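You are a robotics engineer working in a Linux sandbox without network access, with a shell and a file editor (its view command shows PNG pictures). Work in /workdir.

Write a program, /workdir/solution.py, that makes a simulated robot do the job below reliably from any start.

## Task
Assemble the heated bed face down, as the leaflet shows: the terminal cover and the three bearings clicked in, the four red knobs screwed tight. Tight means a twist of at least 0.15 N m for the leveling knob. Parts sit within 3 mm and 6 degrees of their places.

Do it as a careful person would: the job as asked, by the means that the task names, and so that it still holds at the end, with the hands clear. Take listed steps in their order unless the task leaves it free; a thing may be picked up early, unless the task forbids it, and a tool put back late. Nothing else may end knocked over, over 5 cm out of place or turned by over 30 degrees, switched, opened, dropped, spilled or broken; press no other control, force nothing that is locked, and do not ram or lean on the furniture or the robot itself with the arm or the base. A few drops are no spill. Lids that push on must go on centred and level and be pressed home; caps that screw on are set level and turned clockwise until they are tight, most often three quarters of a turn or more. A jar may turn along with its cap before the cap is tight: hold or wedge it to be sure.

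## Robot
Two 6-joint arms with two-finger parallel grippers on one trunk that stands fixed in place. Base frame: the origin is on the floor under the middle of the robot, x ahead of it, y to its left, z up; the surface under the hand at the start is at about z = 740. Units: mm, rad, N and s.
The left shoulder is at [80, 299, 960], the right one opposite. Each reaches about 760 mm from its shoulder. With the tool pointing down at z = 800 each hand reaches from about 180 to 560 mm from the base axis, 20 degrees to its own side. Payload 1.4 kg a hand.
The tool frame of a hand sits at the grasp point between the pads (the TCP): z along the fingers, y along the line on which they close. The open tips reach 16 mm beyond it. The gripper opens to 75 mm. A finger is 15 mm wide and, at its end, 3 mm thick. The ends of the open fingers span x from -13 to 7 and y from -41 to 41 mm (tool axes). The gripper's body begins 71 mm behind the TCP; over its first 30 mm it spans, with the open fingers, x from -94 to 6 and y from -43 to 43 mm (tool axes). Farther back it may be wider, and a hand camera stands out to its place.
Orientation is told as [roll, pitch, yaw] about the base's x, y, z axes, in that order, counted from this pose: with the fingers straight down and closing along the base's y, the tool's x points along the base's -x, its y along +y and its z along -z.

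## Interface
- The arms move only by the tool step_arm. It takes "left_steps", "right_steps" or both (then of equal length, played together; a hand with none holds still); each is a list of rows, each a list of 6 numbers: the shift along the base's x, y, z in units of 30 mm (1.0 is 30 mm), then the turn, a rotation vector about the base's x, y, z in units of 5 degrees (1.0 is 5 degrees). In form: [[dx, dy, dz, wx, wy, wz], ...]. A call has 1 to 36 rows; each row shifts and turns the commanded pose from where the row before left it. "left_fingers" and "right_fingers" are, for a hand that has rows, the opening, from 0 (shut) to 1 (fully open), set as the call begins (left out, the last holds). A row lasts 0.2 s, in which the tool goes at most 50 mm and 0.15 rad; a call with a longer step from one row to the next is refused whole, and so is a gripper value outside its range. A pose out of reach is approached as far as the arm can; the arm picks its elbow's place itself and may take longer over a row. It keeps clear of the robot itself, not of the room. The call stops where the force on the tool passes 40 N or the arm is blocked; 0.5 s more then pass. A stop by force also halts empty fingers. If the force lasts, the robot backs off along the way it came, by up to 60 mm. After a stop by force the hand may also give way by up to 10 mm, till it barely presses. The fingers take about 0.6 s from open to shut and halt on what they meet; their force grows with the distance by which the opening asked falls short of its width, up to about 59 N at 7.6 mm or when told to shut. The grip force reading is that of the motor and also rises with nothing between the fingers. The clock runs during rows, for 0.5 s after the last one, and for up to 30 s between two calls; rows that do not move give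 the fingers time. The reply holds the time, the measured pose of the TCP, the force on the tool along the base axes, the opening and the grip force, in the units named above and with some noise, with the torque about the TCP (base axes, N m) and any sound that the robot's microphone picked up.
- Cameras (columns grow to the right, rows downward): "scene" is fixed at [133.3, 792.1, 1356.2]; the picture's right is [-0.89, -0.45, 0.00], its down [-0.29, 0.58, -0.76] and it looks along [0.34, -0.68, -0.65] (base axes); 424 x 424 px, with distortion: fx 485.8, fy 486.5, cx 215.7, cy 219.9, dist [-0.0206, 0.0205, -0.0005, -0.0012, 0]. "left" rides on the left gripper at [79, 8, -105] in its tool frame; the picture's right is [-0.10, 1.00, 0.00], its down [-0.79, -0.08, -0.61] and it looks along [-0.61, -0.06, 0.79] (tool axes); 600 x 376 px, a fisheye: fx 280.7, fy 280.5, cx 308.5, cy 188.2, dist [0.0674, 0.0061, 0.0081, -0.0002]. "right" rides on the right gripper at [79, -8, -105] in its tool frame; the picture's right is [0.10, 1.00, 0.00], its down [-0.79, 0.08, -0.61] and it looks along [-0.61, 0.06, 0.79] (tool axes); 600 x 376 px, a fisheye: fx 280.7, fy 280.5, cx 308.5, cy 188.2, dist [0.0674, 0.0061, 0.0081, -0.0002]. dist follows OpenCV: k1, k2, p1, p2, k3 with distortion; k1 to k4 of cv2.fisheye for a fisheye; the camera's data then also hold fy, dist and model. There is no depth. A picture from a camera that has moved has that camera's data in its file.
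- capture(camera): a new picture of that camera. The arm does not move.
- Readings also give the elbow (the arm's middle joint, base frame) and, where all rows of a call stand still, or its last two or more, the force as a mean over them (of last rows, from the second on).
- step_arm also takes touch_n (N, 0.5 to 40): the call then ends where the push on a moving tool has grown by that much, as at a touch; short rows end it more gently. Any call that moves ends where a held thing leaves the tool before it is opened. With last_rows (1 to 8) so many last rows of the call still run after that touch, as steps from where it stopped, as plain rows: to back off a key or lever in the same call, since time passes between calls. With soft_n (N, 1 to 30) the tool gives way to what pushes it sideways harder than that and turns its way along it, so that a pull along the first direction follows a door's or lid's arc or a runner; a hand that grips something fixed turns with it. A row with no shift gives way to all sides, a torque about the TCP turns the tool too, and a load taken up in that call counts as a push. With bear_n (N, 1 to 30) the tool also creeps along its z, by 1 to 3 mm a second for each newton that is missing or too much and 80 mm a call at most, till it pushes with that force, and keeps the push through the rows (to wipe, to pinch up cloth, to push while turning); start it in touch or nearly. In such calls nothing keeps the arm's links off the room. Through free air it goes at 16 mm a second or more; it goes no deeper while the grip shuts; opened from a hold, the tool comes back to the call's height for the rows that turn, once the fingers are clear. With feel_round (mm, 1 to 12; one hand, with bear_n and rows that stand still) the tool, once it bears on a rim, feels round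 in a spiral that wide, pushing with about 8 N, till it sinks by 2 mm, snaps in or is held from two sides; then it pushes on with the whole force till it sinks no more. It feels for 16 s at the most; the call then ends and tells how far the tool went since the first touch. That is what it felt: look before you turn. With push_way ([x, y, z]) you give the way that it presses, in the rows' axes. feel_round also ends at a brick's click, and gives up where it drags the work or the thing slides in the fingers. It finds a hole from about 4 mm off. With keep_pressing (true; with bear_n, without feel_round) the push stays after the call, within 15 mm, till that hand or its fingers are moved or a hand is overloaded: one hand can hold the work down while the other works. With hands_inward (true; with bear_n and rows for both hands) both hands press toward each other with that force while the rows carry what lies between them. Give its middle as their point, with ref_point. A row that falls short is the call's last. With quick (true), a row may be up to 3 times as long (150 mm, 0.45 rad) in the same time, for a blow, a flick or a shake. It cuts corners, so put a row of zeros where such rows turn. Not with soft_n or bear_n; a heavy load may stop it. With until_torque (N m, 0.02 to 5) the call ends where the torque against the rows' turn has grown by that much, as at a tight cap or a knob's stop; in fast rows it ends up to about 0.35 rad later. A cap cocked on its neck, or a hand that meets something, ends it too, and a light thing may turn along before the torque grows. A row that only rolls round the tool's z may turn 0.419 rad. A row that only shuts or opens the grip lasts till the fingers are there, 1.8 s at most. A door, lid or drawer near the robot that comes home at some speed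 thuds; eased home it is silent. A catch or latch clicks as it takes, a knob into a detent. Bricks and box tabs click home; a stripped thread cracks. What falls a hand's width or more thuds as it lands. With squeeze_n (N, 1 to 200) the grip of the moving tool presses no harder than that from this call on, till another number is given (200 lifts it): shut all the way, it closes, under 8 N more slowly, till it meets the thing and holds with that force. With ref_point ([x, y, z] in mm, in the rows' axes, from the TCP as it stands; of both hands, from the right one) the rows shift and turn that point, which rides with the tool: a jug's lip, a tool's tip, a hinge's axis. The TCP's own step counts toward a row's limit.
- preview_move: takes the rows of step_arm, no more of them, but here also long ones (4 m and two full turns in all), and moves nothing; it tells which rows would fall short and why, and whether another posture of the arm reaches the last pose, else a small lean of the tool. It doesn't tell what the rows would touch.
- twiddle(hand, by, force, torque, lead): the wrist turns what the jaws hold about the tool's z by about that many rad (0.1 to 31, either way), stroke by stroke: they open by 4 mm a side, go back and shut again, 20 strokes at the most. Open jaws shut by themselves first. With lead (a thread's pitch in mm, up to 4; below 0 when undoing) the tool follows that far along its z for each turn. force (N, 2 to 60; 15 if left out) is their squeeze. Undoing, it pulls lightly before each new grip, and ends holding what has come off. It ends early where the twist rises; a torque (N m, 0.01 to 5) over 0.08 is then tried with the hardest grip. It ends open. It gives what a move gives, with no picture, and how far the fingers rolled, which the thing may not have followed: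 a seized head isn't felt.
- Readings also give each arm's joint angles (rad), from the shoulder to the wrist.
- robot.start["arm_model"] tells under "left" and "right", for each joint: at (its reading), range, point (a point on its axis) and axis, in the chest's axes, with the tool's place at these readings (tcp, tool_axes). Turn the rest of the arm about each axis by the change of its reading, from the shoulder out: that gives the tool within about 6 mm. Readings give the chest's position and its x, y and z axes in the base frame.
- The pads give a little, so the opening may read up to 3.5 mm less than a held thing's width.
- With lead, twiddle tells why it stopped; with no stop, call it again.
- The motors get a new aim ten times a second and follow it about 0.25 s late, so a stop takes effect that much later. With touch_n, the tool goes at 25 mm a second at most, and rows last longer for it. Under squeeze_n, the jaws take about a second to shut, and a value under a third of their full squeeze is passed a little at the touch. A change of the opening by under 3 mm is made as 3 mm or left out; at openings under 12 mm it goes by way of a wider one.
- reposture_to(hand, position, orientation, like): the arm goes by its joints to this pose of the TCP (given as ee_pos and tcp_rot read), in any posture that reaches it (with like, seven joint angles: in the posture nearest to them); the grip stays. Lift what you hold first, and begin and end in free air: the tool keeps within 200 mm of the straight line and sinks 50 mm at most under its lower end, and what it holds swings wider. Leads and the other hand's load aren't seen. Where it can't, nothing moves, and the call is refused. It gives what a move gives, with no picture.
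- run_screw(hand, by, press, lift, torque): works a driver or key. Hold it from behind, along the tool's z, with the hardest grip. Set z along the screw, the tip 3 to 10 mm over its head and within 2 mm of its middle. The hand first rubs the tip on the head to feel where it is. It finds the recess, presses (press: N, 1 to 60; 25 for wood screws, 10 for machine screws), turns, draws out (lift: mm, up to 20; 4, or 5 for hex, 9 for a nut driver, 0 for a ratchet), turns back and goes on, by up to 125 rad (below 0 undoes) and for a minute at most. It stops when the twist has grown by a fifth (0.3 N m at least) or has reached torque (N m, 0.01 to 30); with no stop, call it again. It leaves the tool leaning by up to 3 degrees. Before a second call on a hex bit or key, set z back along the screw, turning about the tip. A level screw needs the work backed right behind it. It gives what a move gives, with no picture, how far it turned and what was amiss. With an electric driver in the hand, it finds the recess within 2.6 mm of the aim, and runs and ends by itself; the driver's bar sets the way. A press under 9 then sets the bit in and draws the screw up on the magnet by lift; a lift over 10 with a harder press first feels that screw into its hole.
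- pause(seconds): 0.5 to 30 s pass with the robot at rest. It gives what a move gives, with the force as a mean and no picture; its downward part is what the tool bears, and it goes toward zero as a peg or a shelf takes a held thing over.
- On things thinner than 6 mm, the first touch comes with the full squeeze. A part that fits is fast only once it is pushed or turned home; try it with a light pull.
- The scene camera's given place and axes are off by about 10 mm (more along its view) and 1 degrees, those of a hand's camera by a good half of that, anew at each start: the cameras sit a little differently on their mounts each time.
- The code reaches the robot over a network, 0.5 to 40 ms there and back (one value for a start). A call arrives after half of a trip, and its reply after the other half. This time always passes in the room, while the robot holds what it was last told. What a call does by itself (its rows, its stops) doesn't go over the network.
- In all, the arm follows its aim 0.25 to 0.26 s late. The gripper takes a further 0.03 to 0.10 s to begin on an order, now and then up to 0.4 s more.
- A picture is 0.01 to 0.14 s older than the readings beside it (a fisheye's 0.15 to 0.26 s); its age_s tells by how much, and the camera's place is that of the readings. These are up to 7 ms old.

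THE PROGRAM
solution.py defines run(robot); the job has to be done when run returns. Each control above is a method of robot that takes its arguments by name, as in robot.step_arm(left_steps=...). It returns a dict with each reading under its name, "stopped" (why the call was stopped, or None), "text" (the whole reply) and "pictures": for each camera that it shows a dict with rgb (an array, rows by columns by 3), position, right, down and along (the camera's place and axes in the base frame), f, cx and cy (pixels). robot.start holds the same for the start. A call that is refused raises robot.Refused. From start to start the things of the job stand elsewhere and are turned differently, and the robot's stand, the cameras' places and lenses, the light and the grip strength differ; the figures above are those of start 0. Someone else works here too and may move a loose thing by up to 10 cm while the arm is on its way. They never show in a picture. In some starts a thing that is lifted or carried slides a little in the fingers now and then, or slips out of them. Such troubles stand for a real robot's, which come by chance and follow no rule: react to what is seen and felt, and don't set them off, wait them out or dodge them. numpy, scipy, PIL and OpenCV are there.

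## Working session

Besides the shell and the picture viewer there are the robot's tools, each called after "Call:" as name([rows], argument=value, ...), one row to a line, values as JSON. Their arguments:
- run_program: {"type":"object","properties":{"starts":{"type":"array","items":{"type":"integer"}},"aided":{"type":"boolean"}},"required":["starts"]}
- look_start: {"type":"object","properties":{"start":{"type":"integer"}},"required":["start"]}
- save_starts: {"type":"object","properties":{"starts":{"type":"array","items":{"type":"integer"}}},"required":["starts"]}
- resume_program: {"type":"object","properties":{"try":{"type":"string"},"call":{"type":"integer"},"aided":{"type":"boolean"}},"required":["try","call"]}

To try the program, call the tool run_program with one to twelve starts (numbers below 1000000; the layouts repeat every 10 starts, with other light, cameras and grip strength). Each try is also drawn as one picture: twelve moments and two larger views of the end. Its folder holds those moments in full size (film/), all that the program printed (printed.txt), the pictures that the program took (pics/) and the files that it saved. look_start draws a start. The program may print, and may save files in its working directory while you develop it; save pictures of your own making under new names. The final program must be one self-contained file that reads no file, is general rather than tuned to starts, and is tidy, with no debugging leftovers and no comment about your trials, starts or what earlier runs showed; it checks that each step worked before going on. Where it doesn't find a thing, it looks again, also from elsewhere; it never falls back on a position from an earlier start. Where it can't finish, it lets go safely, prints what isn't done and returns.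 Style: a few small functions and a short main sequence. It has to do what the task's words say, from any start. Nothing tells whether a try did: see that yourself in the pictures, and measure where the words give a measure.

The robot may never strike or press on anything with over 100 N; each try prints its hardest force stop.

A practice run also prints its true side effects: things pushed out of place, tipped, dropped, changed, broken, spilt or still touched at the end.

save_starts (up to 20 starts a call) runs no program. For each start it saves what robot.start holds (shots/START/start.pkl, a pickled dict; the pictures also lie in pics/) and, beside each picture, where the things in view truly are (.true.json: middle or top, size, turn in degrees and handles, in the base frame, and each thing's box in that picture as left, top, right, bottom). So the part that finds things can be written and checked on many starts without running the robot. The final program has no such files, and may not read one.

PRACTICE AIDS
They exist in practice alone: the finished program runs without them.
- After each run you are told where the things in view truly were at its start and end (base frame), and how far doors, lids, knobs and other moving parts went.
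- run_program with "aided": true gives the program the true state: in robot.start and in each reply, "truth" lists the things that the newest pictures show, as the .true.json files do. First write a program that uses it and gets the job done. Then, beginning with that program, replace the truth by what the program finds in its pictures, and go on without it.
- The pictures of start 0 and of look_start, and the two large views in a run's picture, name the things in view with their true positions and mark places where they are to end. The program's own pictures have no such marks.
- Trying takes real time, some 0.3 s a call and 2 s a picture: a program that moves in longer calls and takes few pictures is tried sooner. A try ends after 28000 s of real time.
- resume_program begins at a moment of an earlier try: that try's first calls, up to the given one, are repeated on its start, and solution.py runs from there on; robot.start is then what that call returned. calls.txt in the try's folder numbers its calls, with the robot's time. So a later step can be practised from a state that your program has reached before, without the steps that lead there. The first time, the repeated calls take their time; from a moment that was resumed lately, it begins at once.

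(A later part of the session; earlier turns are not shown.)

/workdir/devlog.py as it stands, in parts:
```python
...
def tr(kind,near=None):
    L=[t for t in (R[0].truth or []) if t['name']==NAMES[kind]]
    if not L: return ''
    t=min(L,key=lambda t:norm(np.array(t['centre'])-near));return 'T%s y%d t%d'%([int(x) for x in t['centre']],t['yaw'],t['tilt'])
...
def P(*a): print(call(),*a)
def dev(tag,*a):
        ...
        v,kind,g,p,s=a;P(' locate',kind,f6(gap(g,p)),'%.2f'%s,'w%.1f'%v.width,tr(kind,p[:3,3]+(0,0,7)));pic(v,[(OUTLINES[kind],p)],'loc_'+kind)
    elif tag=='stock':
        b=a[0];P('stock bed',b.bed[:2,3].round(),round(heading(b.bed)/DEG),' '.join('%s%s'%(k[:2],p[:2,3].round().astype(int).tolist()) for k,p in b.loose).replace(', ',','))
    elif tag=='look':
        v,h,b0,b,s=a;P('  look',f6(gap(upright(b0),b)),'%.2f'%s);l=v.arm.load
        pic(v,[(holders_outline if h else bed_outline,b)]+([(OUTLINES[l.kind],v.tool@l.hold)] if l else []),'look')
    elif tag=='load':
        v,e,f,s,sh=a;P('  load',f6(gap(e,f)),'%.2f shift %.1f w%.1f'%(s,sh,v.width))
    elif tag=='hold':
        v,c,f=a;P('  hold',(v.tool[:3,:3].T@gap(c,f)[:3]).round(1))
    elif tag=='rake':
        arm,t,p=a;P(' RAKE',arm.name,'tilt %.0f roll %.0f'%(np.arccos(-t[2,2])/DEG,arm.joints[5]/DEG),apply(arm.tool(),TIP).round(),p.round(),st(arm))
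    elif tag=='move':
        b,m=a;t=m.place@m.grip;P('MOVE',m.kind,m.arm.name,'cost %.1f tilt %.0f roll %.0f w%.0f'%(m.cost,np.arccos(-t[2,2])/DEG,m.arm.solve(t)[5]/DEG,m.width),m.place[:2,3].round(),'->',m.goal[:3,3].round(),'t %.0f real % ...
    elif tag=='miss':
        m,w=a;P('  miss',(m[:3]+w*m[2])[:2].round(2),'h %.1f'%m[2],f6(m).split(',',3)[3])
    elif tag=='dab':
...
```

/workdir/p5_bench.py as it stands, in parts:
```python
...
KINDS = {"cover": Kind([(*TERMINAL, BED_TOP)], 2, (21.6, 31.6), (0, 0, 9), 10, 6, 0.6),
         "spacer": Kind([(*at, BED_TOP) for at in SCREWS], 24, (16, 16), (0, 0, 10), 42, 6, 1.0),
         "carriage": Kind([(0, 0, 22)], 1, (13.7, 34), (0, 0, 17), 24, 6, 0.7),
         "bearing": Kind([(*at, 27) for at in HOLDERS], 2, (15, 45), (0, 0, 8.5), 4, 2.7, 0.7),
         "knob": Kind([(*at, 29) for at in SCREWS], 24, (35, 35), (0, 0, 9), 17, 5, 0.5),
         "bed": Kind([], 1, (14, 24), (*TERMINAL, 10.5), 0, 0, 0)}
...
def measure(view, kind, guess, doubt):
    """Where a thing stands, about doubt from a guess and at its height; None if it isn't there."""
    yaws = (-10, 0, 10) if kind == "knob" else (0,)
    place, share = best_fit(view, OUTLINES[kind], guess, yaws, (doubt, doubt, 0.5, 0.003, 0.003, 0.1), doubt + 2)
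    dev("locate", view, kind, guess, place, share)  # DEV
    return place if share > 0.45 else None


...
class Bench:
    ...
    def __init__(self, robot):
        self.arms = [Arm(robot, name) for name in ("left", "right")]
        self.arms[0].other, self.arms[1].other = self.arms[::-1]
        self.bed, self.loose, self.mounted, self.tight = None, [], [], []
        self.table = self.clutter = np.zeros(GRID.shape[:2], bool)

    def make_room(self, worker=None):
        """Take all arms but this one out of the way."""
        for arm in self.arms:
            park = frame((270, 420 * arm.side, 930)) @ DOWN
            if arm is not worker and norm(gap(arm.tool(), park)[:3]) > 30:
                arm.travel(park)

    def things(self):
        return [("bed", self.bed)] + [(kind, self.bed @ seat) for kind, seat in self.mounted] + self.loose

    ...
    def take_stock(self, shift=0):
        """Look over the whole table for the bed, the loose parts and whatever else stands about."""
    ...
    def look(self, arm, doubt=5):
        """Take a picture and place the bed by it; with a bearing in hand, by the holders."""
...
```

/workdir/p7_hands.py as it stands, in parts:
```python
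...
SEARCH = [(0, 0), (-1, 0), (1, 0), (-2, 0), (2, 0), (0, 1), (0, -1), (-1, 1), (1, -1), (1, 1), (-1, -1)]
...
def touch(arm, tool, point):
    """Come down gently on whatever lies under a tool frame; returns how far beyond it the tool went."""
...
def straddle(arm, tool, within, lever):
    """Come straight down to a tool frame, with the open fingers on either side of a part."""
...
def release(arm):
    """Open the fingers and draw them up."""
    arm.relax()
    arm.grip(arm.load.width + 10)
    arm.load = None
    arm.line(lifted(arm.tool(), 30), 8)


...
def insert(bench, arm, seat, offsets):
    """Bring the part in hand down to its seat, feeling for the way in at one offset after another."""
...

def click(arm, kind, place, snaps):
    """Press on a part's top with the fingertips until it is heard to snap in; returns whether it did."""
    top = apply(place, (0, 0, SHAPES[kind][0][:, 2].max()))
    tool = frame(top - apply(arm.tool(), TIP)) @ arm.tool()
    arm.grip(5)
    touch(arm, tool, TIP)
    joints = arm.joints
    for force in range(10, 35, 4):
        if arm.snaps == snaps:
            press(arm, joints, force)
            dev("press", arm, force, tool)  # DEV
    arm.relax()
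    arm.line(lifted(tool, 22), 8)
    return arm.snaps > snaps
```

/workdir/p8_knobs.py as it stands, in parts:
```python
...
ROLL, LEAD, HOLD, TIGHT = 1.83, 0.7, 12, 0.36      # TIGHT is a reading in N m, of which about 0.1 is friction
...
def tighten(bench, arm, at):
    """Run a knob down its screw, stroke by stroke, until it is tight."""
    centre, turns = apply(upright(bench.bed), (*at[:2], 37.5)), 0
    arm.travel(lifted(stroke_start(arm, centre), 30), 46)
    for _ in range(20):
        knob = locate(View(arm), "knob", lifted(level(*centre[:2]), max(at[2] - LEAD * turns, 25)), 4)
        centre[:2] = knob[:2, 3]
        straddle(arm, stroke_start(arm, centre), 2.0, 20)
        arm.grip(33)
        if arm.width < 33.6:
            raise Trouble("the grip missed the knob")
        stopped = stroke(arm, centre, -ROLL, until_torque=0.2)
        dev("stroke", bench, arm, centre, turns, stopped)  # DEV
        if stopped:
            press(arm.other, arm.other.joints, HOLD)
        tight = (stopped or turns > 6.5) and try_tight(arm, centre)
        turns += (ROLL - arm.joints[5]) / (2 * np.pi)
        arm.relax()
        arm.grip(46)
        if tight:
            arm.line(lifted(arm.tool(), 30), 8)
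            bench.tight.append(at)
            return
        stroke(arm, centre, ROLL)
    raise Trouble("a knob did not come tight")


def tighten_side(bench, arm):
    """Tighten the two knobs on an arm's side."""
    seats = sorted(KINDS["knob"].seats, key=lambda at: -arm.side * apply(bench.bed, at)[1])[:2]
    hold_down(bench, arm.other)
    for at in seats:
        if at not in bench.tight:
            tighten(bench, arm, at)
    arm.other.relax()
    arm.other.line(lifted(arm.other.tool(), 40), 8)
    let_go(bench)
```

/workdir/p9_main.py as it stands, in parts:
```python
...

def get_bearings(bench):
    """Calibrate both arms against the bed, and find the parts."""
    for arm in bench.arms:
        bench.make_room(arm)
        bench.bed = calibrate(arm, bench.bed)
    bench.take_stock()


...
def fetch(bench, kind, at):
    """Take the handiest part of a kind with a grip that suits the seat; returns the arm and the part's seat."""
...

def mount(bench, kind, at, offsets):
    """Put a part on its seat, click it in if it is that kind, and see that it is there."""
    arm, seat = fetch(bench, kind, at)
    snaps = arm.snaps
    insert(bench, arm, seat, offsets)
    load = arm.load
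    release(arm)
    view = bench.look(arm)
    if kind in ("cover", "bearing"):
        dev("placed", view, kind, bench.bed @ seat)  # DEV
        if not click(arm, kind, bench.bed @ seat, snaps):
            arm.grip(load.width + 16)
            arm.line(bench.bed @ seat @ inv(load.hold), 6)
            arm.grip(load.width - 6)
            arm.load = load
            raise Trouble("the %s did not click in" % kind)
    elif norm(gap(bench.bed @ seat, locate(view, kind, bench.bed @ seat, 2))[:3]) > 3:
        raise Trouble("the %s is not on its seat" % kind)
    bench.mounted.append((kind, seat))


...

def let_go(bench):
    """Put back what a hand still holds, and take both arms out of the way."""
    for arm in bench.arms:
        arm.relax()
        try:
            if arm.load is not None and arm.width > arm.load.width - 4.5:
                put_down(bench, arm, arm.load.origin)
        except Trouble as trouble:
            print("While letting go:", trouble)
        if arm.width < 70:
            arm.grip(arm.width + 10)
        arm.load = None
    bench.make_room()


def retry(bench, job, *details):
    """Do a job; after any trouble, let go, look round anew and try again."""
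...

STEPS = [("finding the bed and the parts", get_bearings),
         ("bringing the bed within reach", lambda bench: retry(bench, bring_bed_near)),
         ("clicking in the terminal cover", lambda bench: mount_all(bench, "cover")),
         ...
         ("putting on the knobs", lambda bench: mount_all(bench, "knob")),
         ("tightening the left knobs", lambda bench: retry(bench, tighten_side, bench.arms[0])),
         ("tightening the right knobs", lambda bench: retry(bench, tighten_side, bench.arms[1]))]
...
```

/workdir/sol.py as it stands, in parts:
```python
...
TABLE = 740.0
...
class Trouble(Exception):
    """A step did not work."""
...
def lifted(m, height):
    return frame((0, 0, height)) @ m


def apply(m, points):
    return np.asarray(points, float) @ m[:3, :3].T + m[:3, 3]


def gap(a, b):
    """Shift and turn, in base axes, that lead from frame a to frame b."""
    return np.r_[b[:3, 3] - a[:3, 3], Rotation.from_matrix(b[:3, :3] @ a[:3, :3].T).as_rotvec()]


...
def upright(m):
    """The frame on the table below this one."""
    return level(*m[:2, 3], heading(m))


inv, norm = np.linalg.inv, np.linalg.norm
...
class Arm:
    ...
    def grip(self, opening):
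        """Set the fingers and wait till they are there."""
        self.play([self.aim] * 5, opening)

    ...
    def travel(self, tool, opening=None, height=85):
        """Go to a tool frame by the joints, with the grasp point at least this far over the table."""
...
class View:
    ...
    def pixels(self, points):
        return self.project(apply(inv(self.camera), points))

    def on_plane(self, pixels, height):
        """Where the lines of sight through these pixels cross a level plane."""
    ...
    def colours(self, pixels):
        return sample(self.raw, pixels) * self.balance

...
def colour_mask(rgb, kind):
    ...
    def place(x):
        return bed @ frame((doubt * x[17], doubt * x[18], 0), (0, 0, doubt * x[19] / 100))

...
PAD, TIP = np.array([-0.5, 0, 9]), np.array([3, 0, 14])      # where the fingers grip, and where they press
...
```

View /workdir/v/a.png

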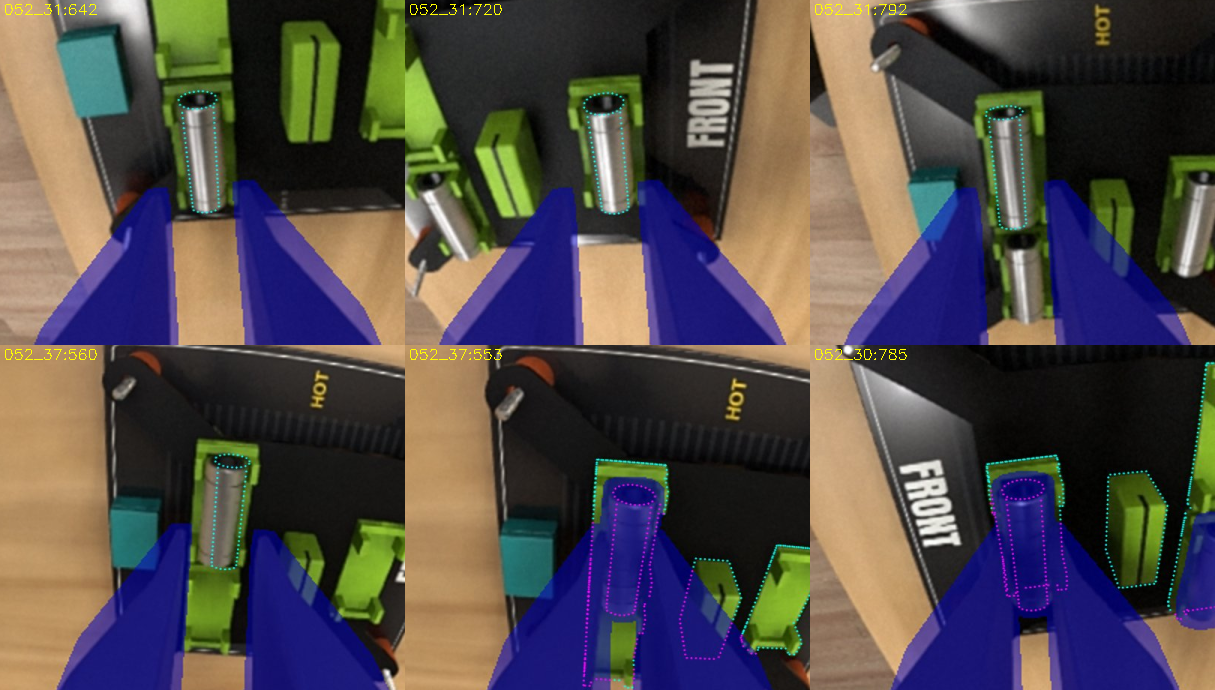

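```bash
cd /workdir && python - <<'E'
s=open('p9_main.py').read()
a,b=s.index("def mount(bench"),s.index("def let_go(bench)")
s=s[:a]+'''def on_seat(bench, arm, seat, load):
    """Look whether a part that was in this arm's hand lies on its seat."""
    tool = lifted(bench.bed @ seat, 30) @ inv(load.hold)
    if norm(gap(arm.tool(), tool)[:3]) > 20:
        arm.travel(tool, load.width + 16)
    view = bench.look(arm, 8)
    if load.kind == "bearing":
        floor = view.pixels(apply(bench.bed @ seat, [(x, 0, 0) for x in range(-12, 13, 2)]))
        dev("floor", view, floor)  # DEV
        return colour_mask(view.colours(floor), "carriage").mean() < 0.3
    found = measure(view, load.kind, bench.bed @ seat, 2)
    return found is not None and norm(gap(bench.bed @ seat, found)[:3]) < 3


def mount(bench, kind, at):
    """Put a part on its seat, and click it in if it is of that kind."""
    offsets, snaps, last = itertools.cycle(SEARCH), bench.snaps(), []

    def attempt():
        if not (last and on_seat(bench, *last)):
            arm, seat = fetch(bench, kind, at)
            last[:] = arm, seat, arm.load
            insert(bench, arm, seat, offsets)
            last[2] = arm.load
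            release(arm)
            if not on_seat(bench, *last):
                raise Trouble("the %s is not on its seat" % kind)
        arm, seat, load = last
        if kind in ("cover", "bearing") and bench.snaps() == snaps and not click(arm, kind, bench.bed @ seat):
            arm.grip(load.width + 14)
            straddle(arm, bench.bed @ seat @ inv(load.hold), 1.5, 20)
            arm.grip(load.width - 6)
            arm.load = load
            raise Trouble("the %s did not click in" % kind)
        bench.mounted.append((kind, seat))

    retry(bench, attempt)


def mount_all(bench, kind):
    """Fill all seats of a kind, beginning far from where the parts lie."""
    middle = np.mean([place[:3, 3] for other, place in bench.loose if other == kind] or [bench.bed[:3, 3]], axis=0)
    for at in sorted(KINDS[kind].seats, key=lambda at: -norm(apply(bench.bed, at) - middle)):
        mount(bench, kind, at)


'''+s[b:]
s=s.replace('''                let_go(bench)
                bench.take_stock((attempt - 1) % 3)
            return job(bench, *details)''','''                let_go(bench)
            if attempt and bench.table.any():
                bench.take_stock((attempt - 1) % 3)
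            return job(*details)''')
s=s.replace('''("finding the bed and the parts", get_bearings)''','''("finding the bed and the parts", lambda bench: retry(bench, get_ready, bench))''')
s=s.replace('def get_bearings(bench):','def get_ready(bench):')
s=s.replace("retry(bench, bring_bed_near)","retry(bench, bring_bed_near, bench)").replace("retry(bench, tighten_side, bench.arms","retry(bench, tighten_side, bench, bench.arms")
s=s.replace('''    for arm in bench.arms:
        bench.make_room(arm)
        bench.bed = calibrate''','''    bench.bed = None
    for arm in bench.arms:
        bench.make_room(arm)
        bench.bed = calibrate''')
open('p9_main.py','w').write(s)
def sub(fn,*pairs):
    s=open(fn).read()
    for a,b in pairs:
        assert s.count(a)==1,(fn,a,s.count(a))
        s=s.replace(a,b)
    open(fn,'w').write(s)
sub('p7_hands.py',("def click(arm, kind, place, snaps):","def click(arm, kind, place):"),("    joints = arm.joints\n    for force","    joints, snaps = arm.joints, arm.snaps\n    for force"),
("    arm.grip(5)\n    touch(arm, tool, TIP)\n    joints, snaps = arm.joints, arm.snaps\n","    snaps = arm.snaps\n    arm.grip(5)\n    touch(arm, tool, TIP)\n    joints = arm.joints\n"))
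sub('p5_bench.py',("    def things(self):",'''    def snaps(self):
        return sum(arm.snaps for arm in self.arms)

    def things(self):'''),
("self.bed, self.loose, self.mounted, self.tight = None, [], [], []\n","self.bed, self.loose, self.mounted = None, [], []\n        self.turns, self.tight = dict.fromkeys(KINDS[\"knob\"].seats, 0), []\n"))
sub('p8_knobs.py',("    centre, turns = apply(upright(bench.bed), (*at[:2], 37.5)), 0\n","    centre = apply(upright(bench.bed), (*at[:2], 37.5))\n"),
("    for _ in range(20):\n        knob","    for _ in range(20):\n        turns = bench.turns[at]\n        knob"),
("        turns += (ROLL","        bench.turns[at] += (ROLL"))
sub('devlog.py',("    elif tag=='hold':","""    elif tag=='floor':
        v,f=a;P('  floor %.2f'%colour_mask(v.colours(f),'carriage').mean(),tr('bearing',v.on_plane(f[6],TABLE+34)))
    elif tag=='hold':"""))
E
cp dev_full.py solution.py; sed -i 's/abort=3/abort=6/' solution.py; python -c "
import harness;harness.load()"; python -m pyflakes sol.py 2>/dev/null | grep -v "'dev'" ; cat > summ.sh <<'E'
#!/bin/bash
# compact summary of runs: summ.sh RUNNO [starts]
n=$1; shift
for d in ${@:-$(ls -d /workdir/runs/${n}_* | sed 's/.*start//')}; do printf "\n== $d:"; awk '
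/DAB/{printf " [%s,%s:%s]",$3,$4,$5; next}
/MOVE/{printf " %s%s",substr($3,1,2),($0~/ 740\.\]/)?">":""; next}
/RAKE/{printf " R"; next}
/ press .*snap/{printf " snap%s",$3; next}
/ stroke /{n++; if($0~/stopped/)printf " stop%s",$3; next}
/ twist /{tw=$0; sub(/.*\] T/,"",tw); sub(/ .*/,"",tw); printf " T%s",tw; next}
/ load /{if($6>2)printf " sh%s/%s",$6,$4; next}
/TROUBLE/{$2="";printf "\n   !%s\n  ",substr($0,1,110); next}
/Error|^While/{printf "\n   !%s",$0; next}
/== step/{last=$0; if($4==9)printf "\n   calls %s t %s real %s",$1,$6,$8}' /workdir/runs/${n}_start$d/o.txt; done; echo
E
chmod +x summ.sh
```

```text
(no output)
```

Call:
run_program(starts=[40,41,42,43,44,45,46,47,48,49], aided=true)

```text
start 40: the program ran to its end; ended at 2212 s after 1291 calls; force stops 0; side effects: none; picture: runs/054_start40/film.png
truly, at the start (base frame, mm): heated bed middle [470.0, 100.0, 763.0], turned -90.0 degrees; silicone spacer middle [638.0, 140.0, 749.0], turned -167.0 degrees; silicone spacer middle [309.0, 475.0, 749.0], turned 56.0 degrees; silicone spacer middle [471.0, 228.0, 749.0], turned -121.0 degrees; silicone spacer middle [309.0, 434.0, 749.0], turned 115.0 degrees; bed carriage middle [441.0, -231.0, 752.0], turned -83.0 degrees; terminal cover middle [523.0, 428.0, 747.0], turned 69.0 degrees; linear bearing middle [402.0, 329.0, 747.0], turned -77.0 degrees; linear bearing middle [315.0, 232.0, 747.0], turned -21.0 degrees; linear bearing middle [602.0, 304.0, 747.0], turned -72.0 degrees; leveling knob middle [331.0, 20.0, 746.0], turned 42.0 degrees; leveling knob middle [534.0, -90.0, 746.0], turned 155.0 degrees; leveling knob middle [459.0, -67.0, 746.0], turned 168.0 degrees; leveling knob middle [296.0, -202.0,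 746.0], turned -168.0 degrees; bearing rest middle [505.0, 310.0, 748.0], turned -90.0 degrees
truly, at the end (base frame, mm): heated bed middle [406.0, -2.0, 763.0], turned -92.0 degrees; silicone spacer middle [483.0, 71.0, 753.0], turned -166.0 degrees; silicone spacer middle [328.0, -73.0, 753.0], turned -34.0 degrees; silicone spacer middle [333.0, 76.0, 753.0], turned -152.0 degrees; silicone spacer middle [479.0, -79.0, 753.0], turned 34.0 degrees; bed carriage middle [406.0, -1.0, 774.0], turned -92.0 degrees; terminal cover middle [481.0, -4.0, 751.0], turned 88.0 degrees; linear bearing middle [370.0, 1.0, 775.0], turned -92.0 degrees; linear bearing middle [441.0, -30.0, 775.0], turned -91.0 degrees; linear bearing middle [443.0, 26.0, 775.0], turned -93.0 degrees; leveling knob middle [479.0, -79.0, 771.0], turned -20.0 degrees; leveling knob middle [329.0, -74.0, 771.0], turned 137.0 degrees; leveling knob middle [484.0, 71.0, 771.0], turned 150.0 degrees; leveling knob middle [334.0, 76.0, 771.0], turned -161.0 degrees; bearing rest middle [505.0, 310.0, 748.0], turned -90.0 degrees

start 41: the program ran to its end; ended at 2279 s after 1332 calls; force stops 0; side effects: none; picture: runs/054_start41/film.png
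truly, at the start (base frame, mm): heated bed middle [540.0, -9.0, 763.0], turned 77.0 degrees; silicone spacer middle [607.0, 400.0, 749.0], turned -14.0 degrees; silicone spacer middle [358.0, -14.0, 749.0], turned 17.0 degrees; silicone spacer middle [600.0, 344.0, 749.0], turned 135.0 degrees; silicone spacer middle [573.0, 306.0, 749.0], turned 19.0 degrees; bed carriage middle [579.0, -224.0, 752.0], turned -90.0 degrees; terminal cover middle [395.0, 58.0, 747.0], turned 84.0 degrees; linear bearing middle [374.0, 162.0, 747.0], turned -106.0 degrees; linear bearing middle [445.0, 144.0, 747.0], turned -135.0 degrees; linear bearing middle [369.0, 236.0, 747.0], turned -62.0 degrees; leveling knob middle [345.0, -361.0, 746.0], turned -176.0 degrees; leveling knob middle [601.0, -388.0, 746.0], turned 51.0 degrees; leveling knob middle [409.0, -329.0, 746.0], turned 164.0 degrees; leveling knob middle [419.0, -441.0, 746.0], turned -25.0 degrees
truly, at the end (base frame, mm): heated bed middle [439.0, 7.0, 763.0], turned 90.0 degrees; silicone spacer middle [514.0, 82.0, 753.0], turned -56.0 degrees; silicone spacer middle [363.0, -68.0, 753.0], turned 14.0 degrees; silicone spacer middle [364.0, 83.0, 753.0], turned 92.0 degrees; silicone spacer middle [513.0, -68.0, 753.0], turned -26.0 degrees; bed carriage middle [439.0, 8.0, 774.0], turned 90.0 degrees; terminal cover middle [364.0, 7.0, 751.0], turned 90.0 degrees; linear bearing middle [403.0, 36.0, 775.0], turned -90.0 degrees; linear bearing middle [475.0, 8.0, 775.0], turned 90.0 degrees; linear bearing middle [403.0, -20.0, 775.0], turned -89.0 degrees; leveling knob middle [514.0, -69.0, 771.0], turned -163.0 degrees; leveling knob middle [515.0, 81.0, 771.0], turned 81.0 degrees; leveling knob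 middle [364.0, -68.0, 771.0], turned 179.0 degrees; leveling knob middle [365.0, 82.0, 771.0], turned 19.0 degrees; bearing rest middle [555.0, 210.0, 748.0], turned -90.0 degrees

start 42: the program ran to its end; ended at 1356 s after 953 calls; force stops 0; side effects: bed bearing1 is still touched; picture: runs/054_start42/film.png
truly, at the start (base frame, mm): heated bed middle [491.0, -29.0, 763.0], turned 98.0 degrees; silicone spacer middle [372.0, 509.0, 749.0], turned -85.0 degrees; silicone spacer middle [299.0, 209.0, 749.0], turned -88.0 degrees; silicone spacer middle [359.0, 83.0, 749.0], turned -148.0 degrees; silicone spacer middle [307.0, 264.0, 749.0], turned -77.0 degrees; bed carriage middle [529.0, -297.0, 752.0], turned 86.0 degrees; terminal cover middle [707.0, 310.0, 747.0], turned -122.0 degrees; linear bearing middle [442.0, 404.0, 747.0], turned -148.0 degrees; linear bearing middle [396.0, 146.0, 747.0], turned 75.0 degrees; linear bearing middle [563.0, 153.0, 747.0], turned -155.0 degrees; leveling knob middle [352.0, -35.0, 746.0], turned 91.0 degrees; leveling knob middle [421.0, -466.0, 746.0], turned -44.0 degrees; leveling knob middle [332.0, -407.0, 746.0], turned -25.0 degrees; leveling knob middle [371.0, -304.0, 746.0], turned -35.0 degrees; bearing rest middle [505.0, 260.0, 748.0], turned -90.0 degrees; leaflet middle [739.0, -7.0, 873.0], turned -90.0 degrees
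truly, at the end (base frame, mm): heated bed middle [438.0, -6.0, 763.0], turned 89.0 degrees; silicone spacer middle [361.0, -78.0, 753.0], turned -177.0 degrees; silicone spacer middle [514.0, 67.0, 753.0], turned -92.0 degrees; silicone spacer middle [511.0, -82.0, 753.0], turned -173.0 degrees; silicone spacer middle [364.0, 72.0, 753.0], turned -111.0 degrees; bed carriage middle [438.0, -6.0, 774.0], turned 89.0 degrees; terminal cover middle [363.0, -4.0, 751.0], turned -91.0 degrees; linear bearing middle [401.0, -33.0, 775.0], turned 89.0 degrees; linear bearing middle [402.0, 23.0, 776.0], turned 89.0 degrees; linear bearing middle [474.0, -7.0, 775.0], turned 89.0 degrees; leveling knob middle [468.0, 141.0, 746.0], turned 123.0 degrees; leveling knob middle [421.0, -466.0, 746.0], turned -44.0 degrees; leveling knob middle [332.0, -407.0, 746.0], turned -25.0 degrees; leveling knob middle [371.0, -304.0, 746.0], turned -35.0 degrees; bearing rest middle [505.0, 260.0, 748.0], turned -90.0 degrees; leaflet middle [739.0, -7.0, 873.0], turned -90.0 degrees
    if NT[0]>=ABORT[0]: raise SystemExit('abort')
                        ^^^^^^^^^^^^^^^^^^^^^^^^^
SystemExit: abort

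start 43: the program ran to its end; ended at 2883 s after 1673 calls; force stops 0; side effects: none; picture: runs/054_start43/film.png
truly, at the start (base frame, mm): heated bed middle [572.0, -37.0, 763.0], turned -82.0 degrees; silicone spacer middle [421.0, 130.0, 749.0], turned -67.0 degrees; silicone spacer middle [467.0, 146.0, 749.0], turned -139.0 degrees; silicone spacer middle [414.0, 12.0, 749.0], turned 19.0 degrees; silicone spacer middle [432.0, -44.0, 749.0], turned -24.0 degrees; bed carriage middle [579.0, -269.0, 752.0], turned 77.0 degrees; terminal cover middle [421.0, -97.0, 747.0], turned -122.0 degrees; linear bearing middle [722.0, 110.0, 747.0], turned -3.0 degrees; linear bearing middle [536.0, 235.0, 747.0], turned 32.0 degrees; linear bearing middle [699.0, -14.0, 747.0], turned 98.0 degrees; leveling knob middle [574.0, -452.0, 746.0], turned -16.0 degrees; leveling knob middle [473.0, -416.0, 746.0], turned 126.0 degrees; leveling knob middle [493.0, -496.0, 746.0], turned -53.0 degrees; leveling knob middle [424.0, -329.0, 746.0], turned 91.0 degrees; bearing rest middle [605.0, 160.0, 748.0], turned -90.0 degrees
truly, at the end (base frame, mm): heated bed middle [435.0, 1.0, 763.0], turned -92.0 degrees; silicone spacer middle [363.0, 79.0, 753.0], turned -84.0 degrees; silicone spacer middle [512.0, 74.0, 753.0], turned -143.0 degrees; silicone spacer middle [357.0, -72.0, 753.0], turned 20.0 degrees; silicone spacer middle [507.0, -77.0, 753.0], turned -53.0 degrees; bed carriage middle [434.0, 1.0, 774.0], turned -92.0 degrees; terminal cover middle [510.0, -2.0, 751.0], turned -91.0 degrees; linear bearing middle [469.0, -28.0, 775.0], turned 88.0 degrees; linear bearing middle [398.0, 2.0, 775.0], turned -92.0 degrees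; linear bearing middle [471.0, 28.0, 775.0], turned 88.0 degrees; leveling knob middle [507.0, -77.0, 771.0], turned 4.0 degrees; leveling knob middle [363.0, 78.0, 771.0], turned 167.0 degrees; leveling knob middle [358.0, -72.0, 771.0], turned -32.0 degrees; leveling knob middle [512.0, 73.0, 771.0], turned 109.0 degrees

start 44: the program ran to its end; ended at 1101 s after 749 calls; force stops 0; side effects: bed carriage is still touched; picture: runs/054_start44/film.png
truly, at the start (base frame, mm): heated bed middle [545.0, -29.0, 763.0], turned -90.0 degrees; silicone spacer middle [411.0, 218.0, 749.0], turned 41.0 degrees; silicone spacer middle [463.0, 98.0, 749.0], turned 13.0 degrees; silicone spacer middle [493.0, 144.0, 749.0], turned -36.0 degrees; silicone spacer middle [425.0, 179.0, 749.0], turned 24.0 degrees; bed carriage middle [546.0, -289.0, 752.0], turned -111.0 degrees; terminal cover middle [372.0, 282.0, 747.0], turned -175.0 degrees; linear bearing middle [436.0, 325.0, 747.0], turned 43.0 degrees; linear bearing middle [652.0, 112.0, 747.0], turned -121.0 degrees; linear bearing middle [675.0, -65.0, 747.0], turned -78.0 degrees; leveling knob middle [379.0, -347.0, 746.0], turned -132.0 degrees; leveling knob middle [381.0, -275.0, 746.0], turned -170.0 degrees; leveling knob middle [392.0, -66.0, 746.0], turned 36.0 degrees; leveling knob middle [390.0, -141.0, 746.0], turned 136.0 degrees; bearing rest middle [555.0, 210.0, 748.0], turned -90.0 degrees
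truly, at the end (base frame, mm): heated bed middle [436.0, 2.0, 763.0], turned -92.0 degrees; silicone spacer middle [363.0, 80.0, 753.0], turned 10.0 degrees; silicone spacer middle [507.0, -76.0, 753.0], turned -18.0 degrees; silicone spacer middle [358.0, -70.0, 753.0], turned -55.0 degrees; silicone spacer middle [512.0, 75.0, 753.0], turned 22.0 degrees; bed carriage middle [434.0, -3.0, 808.0], turned -92.0 degrees; terminal cover middle [510.0, -1.0, 751.0], turned -91.0 degrees; linear bearing middle [436.0, 325.0, 747.0], turned 43.0 degrees; linear bearing middle [652.0, 112.0, 747.0], turned -121.0 degrees; linear bearing middle [675.0, -65.0, 747.0], turned -78.0 degrees; leveling knob middle [379.0, -347.0, 746.0], turned -132.0 degrees; leveling knob middle [381.0, -275.0, 746.0], turned -170.0 degrees; leveling knob middle [443.0, -192.0, 746.0], turned 29.0 degrees; leveling knob middle [390.0, -141.0, 746.0], turned 136.0 degrees; bearing rest middle [555.0, 210.0, 748.0], turned -90.0 degrees; leaflet middle [825.0, 122.0, 873.0], turned -89.0 degrees
    if NT[0]>=ABORT[0]: raise SystemExit('abort')
                        ^^^^^^^^^^^^^^^^^^^^^^^^^
SystemExit: abort

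start 45: the program ran to its end; ended at 2232 s after 1246 calls; force stops 0; side effects: none; picture: runs/054_start45/film.png
truly, at the start (base frame, mm): heated bed middle [487.0, 27.0, 763.0], turned -87.0 degrees; silicone spacer middle [634.0, 118.0, 749.0], turned -51.0 degrees; silicone spacer middle [568.0, 281.0, 749.0], turned 52.0 degrees; silicone spacer middle [481.0, 307.0, 749.0], turned -106.0 degrees; silicone spacer middle [648.0, 284.0, 749.0], turned 2.0 degrees; bed carriage middle [556.0, -353.0, 752.0], turned 92.0 degrees; terminal cover middle [427.0, 198.0, 747.0], turned -153.0 degrees; linear bearing middle [412.0, 311.0, 747.0], turned 4.0 degrees; linear bearing middle [675.0, -41.0, 747.0], turned -145.0 degrees; linear bearing middle [521.0, 352.0, 747.0], turned -25.0 degrees; leveling knob middle [359.0, -392.0, 746.0], turned 80.0 degrees; leveling knob middle [424.0, -507.0, 746.0], turned 31.0 degrees; leveling knob middle [547.0, -120.0, 746.0], turned -63.0 degrees; leveling knob middle [366.0, -302.0, 746.0], turned -163.0 degrees; bearing rest middle [555.0, 210.0, 748.0], turned -90.0 degrees
truly, at the end (base frame, mm): heated bed middle [424.0, -9.0, 763.0], turned -90.0 degrees; silicone spacer middle [498.0, 66.0, 753.0], turned -65.0 degrees; silicone spacer middle [499.0, -84.0, 753.0], turned 7.0 degrees; silicone spacer middle [349.0, -84.0, 753.0], turned -150.0 degrees; silicone spacer middle [348.0, 66.0, 753.0], turned -25.0 degrees; bed carriage middle [423.0, -9.0, 774.0], turned -90.0 degrees; terminal cover middle [499.0, -9.0, 751.0], turned -90.0 degrees; linear bearing middle [387.0, -9.0, 775.0], turned -89.0 degrees; linear bearing middle [459.0, 19.0, 775.0], turned 90.0 degrees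; linear bearing middle [460.0, -37.0, 775.0], turned -89.0 degrees; leveling knob middle [499.0, -84.0, 771.0], turned 92.0 degrees; leveling knob middle [499.0, 66.0, 771.0], turned 81.0 degrees; leveling knob middle [349.0, -84.0, 771.0], turned -60.0 degrees; leveling knob middle [349.0, 66.0, 771.0], turned -146.0 degrees; bearing rest middle [555.0, 210.0, 748.0], turned -90.0 degrees

start 46: the program ran to its end; ended at 1221 s after 805 calls; force stops 0; side effects: bed carriage is still touched; picture: runs/054_start46/film.png
truly, at the start (base frame, mm): heated bed middle [470.0, 50.0, 763.0], turned -90.0 degrees; silicone spacer middle [641.0, 74.0, 749.0], turned -131.0 degrees; silicone spacer middle [665.0, 220.0, 749.0], turned -114.0 degrees; silicone spacer middle [309.0, 322.0, 749.0], turned 127.0 degrees; silicone spacer middle [436.0, 326.0, 749.0], turned 76.0 degrees; bed carriage middle [538.0, -144.0, 752.0], turned 2.0 degrees; terminal cover middle [312.0, 162.0, 747.0], turned -20.0 degrees; linear bearing middle [628.0, 156.0, 747.0], turned -142.0 degrees; linear bearing middle [379.0, 214.0, 747.0], turned 7.0 degrees; linear bearing middle [513.0, 404.0, 747.0], turned -2.0 degrees; leveling knob middle [312.0, 7.0, 746.0], turned -138.0 degrees; leveling knob middle [319.0, -106.0, 746.0], turned -41.0 degrees; leveling knob middle [401.0, -214.0, 746.0], turned 31.0 degrees; leveling knob middle [544.0, -339.0, 746.0], turned 66.0 degrees; bearing rest middle [505.0, 260.0, 748.0], turned -90.0 degrees
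truly, at the end (base frame, mm): heated bed middle [429.0, 44.0, 763.0], turned -87.0 degrees; silicone spacer middle [500.0, 123.0, 753.0], turned -131.0 degrees; silicone spacer middle [350.0, 116.0, 753.0], turned -146.0 degrees; silicone spacer middle [358.0, -34.0, 753.0], turned 70.0 degrees; silicone spacer middle [507.0, -27.0, 753.0], turned 27.0 degrees; bed carriage middle [425.0, 39.0, 807.0], turned -87.0 degrees; terminal cover middle [504.0, 48.0, 751.0], turned -87.0 degrees; linear bearing middle [628.0, 156.0, 747.0], turned -142.0 degrees; linear bearing middle [379.0, 214.0, 747.0], turned 7.0 degrees; linear bearing middle [513.0, 404.0, 747.0], turned -2.0 degrees; leveling knob middle [407.0, -98.0, 746.0], turned -165.0 degrees; leveling knob middle [319.0, -106.0, 746.0], turned -41.0 degrees; leveling knob middle [401.0, -214.0, 746.0], turned 31.0 degrees; leveling knob middle [544.0, -339.0, 746.0], turned 66.0 degrees; bearing rest middle [505.0, 260.0, 748.0], turned -90.0 degrees; leaflet middle [774.0, -60.0, 873.0], turned -92.0 degrees
    if NT[0]>=ABORT[0]: raise SystemExit('abort')
                        ^^^^^^^^^^^^^^^^^^^^^^^^^
SystemExit: abort

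start 47: the program ran to its end; ended at 2619 s after 1556 calls; force stops 0; side effects: none; picture: runs/054_start47/film.png
truly, at the start (base frame, mm): heated bed middle [443.0, -16.0, 763.0], turned 178.0 degrees; silicone spacer middle [437.0, 234.0, 749.0], turned -150.0 degrees; silicone spacer middle [500.0, 264.0, 749.0], turned 34.0 degrees; silicone spacer middle [388.0, 221.0, 749.0], turned -48.0 degrees; silicone spacer middle [366.0, 275.0, 749.0], turned 81.0 degrees; bed carriage middle [458.0, -311.0, 752.0], turned 93.0 degrees; terminal cover middle [376.0, 132.0, 747.0], turned 19.0 degrees; linear bearing middle [585.0, 59.0, 747.0], turned 95.0 degrees; linear bearing middle [629.0, 125.0, 747.0], turned -100.0 degrees; linear bearing middle [637.0, 214.0, 747.0], turned -89.0 degrees; leveling knob middle [579.0, -35.0, 746.0], turned -91.0 degrees; leveling knob middle [292.0, -70.0, 746.0], turned -11.0 degrees; leveling knob middle [326.0, -226.0, 746.0], turned 143.0 degrees; leveling knob middle [368.0, -481.0, 746.0], turned -21.0 degrees; bearing rest middle [505.0, 160.0, 748.0], turned -90.0 degrees
truly, at the end (base frame, mm): heated bed middle [427.0, -13.0, 763.0], turned 175.0 degrees; silicone spacer middle [358.0, 69.0, 753.0], turned 177.0 degrees; silicone spacer middle [507.0, 56.0, 753.0], turned 2.0 degrees; silicone spacer middle [495.0, -94.0, 753.0], turned -118.0 degrees; silicone spacer middle [346.0, -81.0, 753.0], turned 31.0 degrees; bed carriage middle [426.0, -13.0, 774.0], turned 175.0 degrees; terminal cover middle [421.0, -88.0, 751.0], turned -5.0 degrees; linear bearing middle [395.0, -47.0, 775.0], turned -5.0 degrees; linear bearing middle [451.0, -51.0, 775.0], turned 176.0 degrees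; linear bearing middle [429.0, 23.0, 775.0], turned -4.0 degrees; leveling knob middle [346.0, -82.0, 771.0], turned -106.0 degrees; leveling knob middle [508.0, 56.0, 771.0], turned -17.0 degrees; leveling knob middle [358.0, 68.0, 771.0], turned 146.0 degrees; leveling knob middle [495.0, -94.0, 771.0], turned -5.0 degrees; bearing rest middle [505.0, 160.0, 748.0], turned -90.0 degrees

start 48: the program ran to its end; ended at 2443 s after 1443 calls; force stops 0; side effects: none; picture: runs/054_start48/film.png
truly, at the start (base frame, mm): heated bed middle [568.0, -71.0, 763.0], turned 18.0 degrees; silicone spacer middle [414.0, -269.0, 749.0], turned -28.0 degrees; silicone spacer middle [399.0, 18.0, 749.0], turned -81.0 degrees; silicone spacer middle [666.0, 153.0, 749.0], turned -147.0 degrees; silicone spacer middle [556.0, 262.0, 749.0], turned -85.0 degrees; bed carriage middle [574.0, -303.0, 752.0], turned 96.0 degrees; terminal cover middle [423.0, 248.0, 747.0], turned 98.0 degrees; linear bearing middle [416.0, 125.0, 747.0], turned -31.0 degrees; linear bearing middle [527.0, 311.0, 747.0], turned 128.0 degrees; linear bearing middle [668.0, 92.0, 747.0], turned -110.0 degrees; leveling knob middle [402.0, -211.0, 746.0], turned 20.0 degrees; leveling knob middle [390.0, -323.0, 746.0], turned 11.0 degrees; leveling knob middle [432.0, -537.0, 746.0], turned 6.0 degrees; leveling knob middle [372.0, -392.0, 746.0], turned 129.0 degrees; bearing rest middle [555.0, 160.0, 748.0], turned -90.0 degrees
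truly, at the end (base frame, mm): heated bed middle [437.0, -10.0, 763.0], turned -3.0 degrees; silicone spacer middle [358.0, -83.0, 753.0], turned -4.0 degrees; silicone spacer middle [508.0, -88.0, 753.0], turned -114.0 degrees; silicone spacer middle [516.0, 62.0, 753.0], turned -166.0 degrees; silicone spacer middle [365.0, 68.0, 753.0], turned -100.0 degrees; bed carriage middle [437.0, -9.0, 774.0], turned -3.0 degrees; terminal cover middle [440.0, 65.0, 751.0], turned -1.0 degrees; linear bearing middle [436.0, -45.0, 775.0], turned -3.0 degrees; linear bearing middle [411.0, 28.0, 775.0], turned 177.0 degrees; linear bearing middle [467.0, 25.0, 775.0], turned -2.0 degrees; leveling knob middle [366.0, 68.0, 771.0], turned 21.0 degrees; leveling knob middle [515.0, 61.0, 771.0], turned 28.0 degrees; leveling knob middle [509.0, -89.0, 771.0], turned 31.0 degrees; leveling knob middle [359.0, -82.0, 771.0], turned 145.0 degrees; bearing rest middle [555.0, 160.0, 748.0], turned -90.0 degrees

start 49: the program ran to its end; ended at 2582 s after 1535 calls; force stops 0; side effects: none; picture: runs/054_start49/film.png
truly, at the start (base frame, mm): heated bed middle [489.0, -45.0, 763.0], turned 101.0 degrees; silicone spacer middle [541.0, 341.0, 749.0], turned -161.0 degrees; silicone spacer middle [298.0, -14.0, 749.0], turned -160.0 degrees; silicone spacer middle [406.0, 257.0, 749.0], turned 162.0 degrees; silicone spacer middle [448.0, 284.0, 749.0], turned 43.0 degrees; bed carriage middle [508.0, -361.0, 752.0], turned 7.0 degrees; terminal cover middle [453.0, 240.0, 747.0], turned 81.0 degrees; linear bearing middle [330.0, 158.0, 747.0], turned -127.0 degrees; linear bearing middle [591.0, 153.0, 747.0], turned -68.0 degrees; linear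 bearing middle [409.0, 110.0, 747.0], turned -60.0 degrees; leveling knob middle [320.0, 44.0, 746.0], turned -151.0 degrees; leveling knob middle [388.0, -220.0, 746.0], turned -5.0 degrees; leveling knob middle [304.0, -124.0, 746.0], turned 59.0 degrees; leveling knob middle [452.0, -541.0, 746.0], turned 22.0 degrees; bearing rest middle [505.0, 160.0, 748.0], turned -90.0 degrees
truly, at the end (base frame, mm): heated bed middle [432.0, -9.0, 763.0], turned 86.0 degrees; silicone spacer middle [361.0, 71.0, 753.0], turned 154.0 degrees; silicone spacer middle [502.0, -88.0, 753.0], turned -171.0 degrees; silicone spacer middle [352.0, -78.0, 753.0], turned 108.0 degrees; silicone spacer middle [511.0, 62.0, 753.0], turned 6.0 degrees; bed carriage middle [431.0, -9.0, 774.0], turned 86.0 degrees; terminal cover middle [357.0, -4.0, 751.0], turned 86.0 degrees; linear bearing middle [467.0, -11.0, 775.0], turned -93.0 degrees; linear bearing middle [397.0, 21.0, 775.0], turned -93.0 degrees; linear bearing middle [394.0, -35.0, 775.0], turned -92.0 degrees; leveling knob middle [511.0, 62.0, 771.0], turned -163.0 degrees; leveling knob middle [352.0, -79.0, 771.0], turned -1.0 degrees; leveling knob middle [502.0, -88.0, 771.0], turned 33.0 degrees; leveling knob middle [362.0, 71.0, 771.0], turned 69.0 degrees; bearing rest middle [505.0, 160.0, 748.0], turned -90.0 degrees
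```

```bash
cd /workdir; ./summ.sh 054
```

```text
== 40: kn> kn> be> co [0,0:9.3] snap18 sp [0,0:9.5] sp [0,0:1.5] [-1,0:7.4] sp [0,0:2.6] [-1,0:1.2] [1,0:0.2] [-2,0:0.7] [2,0:10.7] sp> sp [0,0:9.7] ca [0,0:0.1] [-1,0:7.7] be [0,0:5.1] snap22 be [0,0:3.9] be> be [0,0:2.3] sh3.8/0.34 [-1,0:2.5] [1,0:5.7] snap22 kn [0,0:17.0] kn [0,0:8.3] kn [0,0:6.0] kn [0,0:12.4] stop5.81 T0.38 T0.47 stop5.82 T0.41 T0.47 stop5.81 T0.32 T0.45 T0.52 stop5.81 T0.42 T0.46
   calls 1287 t 2206 real 3660
== 41: co> sp> be> co [0,0:3.1] [-1,0:8.4] snap22 sp [0,0:11.1] sp [0,0:14.5] sp [0,0:7.9] sp [0,0:7.2] ca
   !471  the carriage is not where it should be
   ca [0,0:11.4] be [0,0:1.8] [-1,0:4.4] snap18 be [0,0:2.4] [-1,0:4.4] snap18 be [0,0:4.7] snap26 kn [0,0:10.2] kn [0,0:12.8] kn [0,0:8.5] kn [0,0:11.1] stop5.82 T0.36 T0.45 stop5.81 T0.39 T0.45 stop5.81 T0.39 T0.47 stop5.81 T0.41 T0.54
   calls 1328 t 2273 real 3820
== 42: sp> kn> be> R R co> co [0,0:9.6] snap18 sp [0,0:12.0] sp [0,0:11.0] sp
   !410  the left arm fell short of a pose
   sp
   !450  the left arm fell short of a pose
   sp
   !489  the left arm fell short of a pose
   sp
   !528  the left arm fell short of a pose
   sp
   !567  the left arm fell short of a pose
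   sp [0,0:12.3] sp [0,0:9.4] ca [0,0:11.0] be [0,0:1.1] [-1,0:4.4] snap22 be [0,0:5.7] snap26 be [0,0:2.5] sh3.6/0.39 [-1,0:4.0]
   !953  the bearing did not click in
  
== 43: co> sp> sp> be> co [0,0:9.7] snap14 sp [0,0:11.6] sp [0,0:8.1] sp [0,0:11.1] sp [0,0:10.5] ca> ca [0,0:9.1] be [0,0:4.6] snap22 R R R R be> be [0,0:4.5] snap22
   !713  the bearing is out of reach
  
   !743  the bearing is out of reach
   R R R R be> be [0,0:3.4]
   !937  the bearing did not click in
   be [-1,0:3.1]
   !1035  the bearing did not click in
   be [1,0:5.8] snap22 kn [0,0:10.5] kn [0,0:8.0] kn [0,0:11.1] kn [0,0:12.6] stop5.81 T0.38 T0.42 stop5.81 T0.41 T0.5 stop5.82 T0.36 T0.46 stop5.81 T0.43 T0.52
   calls 1669 t 2877 real 4104
== 44: sp> kn> be> co [0,0:3.2] [-1,0:2.6] [1,0:9.3] snap22 sp [0,0:7.0] sp [0,0:13.0] sp [0,0:12.5] sp [0,0:2.1] [-1,0:1.5] [1,0:10.7] ca
   !440  the bed is not where it should be
   ca
   !507  the bed is not where it should be
   ca
   !560  the bed is not where it should be
   ca
   !613  the bed is not where it should be
   ca
   !677  the bed is not where it should be
   ca
   !749  the bed is not where it should be
  
== 45: be> co [0,0:9.4] snap18 sp [0,0:12.6] sp [0,0:14.9] sp [0,0:9.7] sp [0,0:8.2] ca [0,0:10.3] be sh4.1/0.45 [0,0:4.4] snap18 be [0,0:5.5] R R R R R R be> be sh4.3/0.53 sh4.7/0.49 [0,0:5.3] snap22 kn [0,0:6.8] kn [0,0:8.7] kn [0,0:10.8] kn [0,0:6.4] stop5.81 T0.36 T0.49 stop5.81 T0.39 T0.47 stop5.82 T0.34 T0.41 T0.53 stop5.82 T0.36 T0.46
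   calls 1242 t 2227 real 3676
== 46: kn> be> co [0,0:0.8] [-1,0:7.6] snap22 sp [0,0:8.9] sp [0,0:0.0] [-1,0:9.9] sp> sp [0,0:9.9] sp> sp [0,0:8.4] ca
   !490  the bed is not where it should be
   ca
   !558  the bed is not where it should be
   ca sh5.8/0.85
   !609  the bed is not where it should be
   ca
   !675  the bed is not where it should be
   ca
   !740  the bed is not where it should be
   ca
   !805  the bed is not where it should be
  
== 47: be> co [0,0:9.9] snap22 sp> sp [0,0:3.6] [-1,0:3.3] [1,0:11.1] sp [0,0:7.2] sp [0,0:12.9] sp [0,0:11.7] ca [0,0:12.2] be> be [0,0:2.7] [-1,0:2.8]
   !494  the bearing did not click in
   be [1,0:4.8] snap18 be> be [0,0:3.2]
   !681  the bearing did not click in
   be [-1,0:3.1]
   !795  the bearing did not click in
   be [1,0:4.3] be> be [0,0:5.0] snap18 kn [0,0:12.6] kn [0,0:11.9] kn [0,0:12.3] kn [0,0:8.7] stop5.81 T0.41 T0.51 stop0.00 T0.1 T0.08 T0.12 T0.07 T0.1 T0.06 T0.07 T0.08 T0.11 T0.1 T0.06 T0.07 T0.05 T0.11 T0.04 T0.03 T0.08 T0.05 T0.04 T0.03 T0.06 T0.06 T0.08 stop5.79 T0.39 T0.43 stop5.81 T0.41 T0.52 stop5.81 T0.4 T0.47
   calls 1552 t 2613 real 4010
== 48: sp> be> co
   !212  the cover is not where it should be
   co [0,0:9.7] snap18 sp [0,0:2.1] [-1,0:2.3] [1,0:7.3] sp [0,0:9.3] sp [0,0:7.5] sp [0,0:1.6] [-1,0:1.3] [1,0:0.9] [-2,0:9.4] ca [0,0:7.9] be [0,0:5.1] snap22 be [0,0:5.1] snap18 be> be [0,0:2.0] [-1,0:5.1] snap18 kn
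   !814  the bed is not where it should be
   kn [0,0:9.3] kn [0,0:17.7] kn [0,0:10.7] kn sh3.0/0.99 [0,0:10.3] stop5.82 T0.4 T0.43 stop5.82 T0.4 T0.49 stop2.91 T0.11 stop3.46 T0.08 stop4.02 T0.1 stop5.74 T0.38 T0.47 stop5.81 T0.41 T0.54
   calls 1433 t 2437 real 3891
== 49: be>
   !113  the bearing is not where it should be
   be>
   !147  the bearing is not where it should be
   be> kn> be> co [0,0:3.5] [-1,0:2.4] [1,0:8.5] snap18 sp [0,0:15.4] sp
   !399  the spacer is not where it should be
   sp [0,0:3.5] [-1,0:16.5] sp [0,0:7.9] sp [0,0:10.7] ca [0,0:15.1] be [0,0:2.1] [-1,0:4.8] be [0,0:3.1]
   !711  the bearing did not click in
   be [-1,0:3.6]
   !829  the bearing did not click in
   be [1,0:3.8] snap22 be> be [0,0:4.6] snap18 kn [0,0:9.1] kn [0,0:9.1] kn [0,0:14.3] kn [0,0:12.1] stop5.82 T0.34 T0.41 T0.56 stop5.82 T0.37 T0.44 stop5.81 T0.36 T0.41 stop5.81 T0.38 T0.49
   calls 1531 t 2576 real 3901
```

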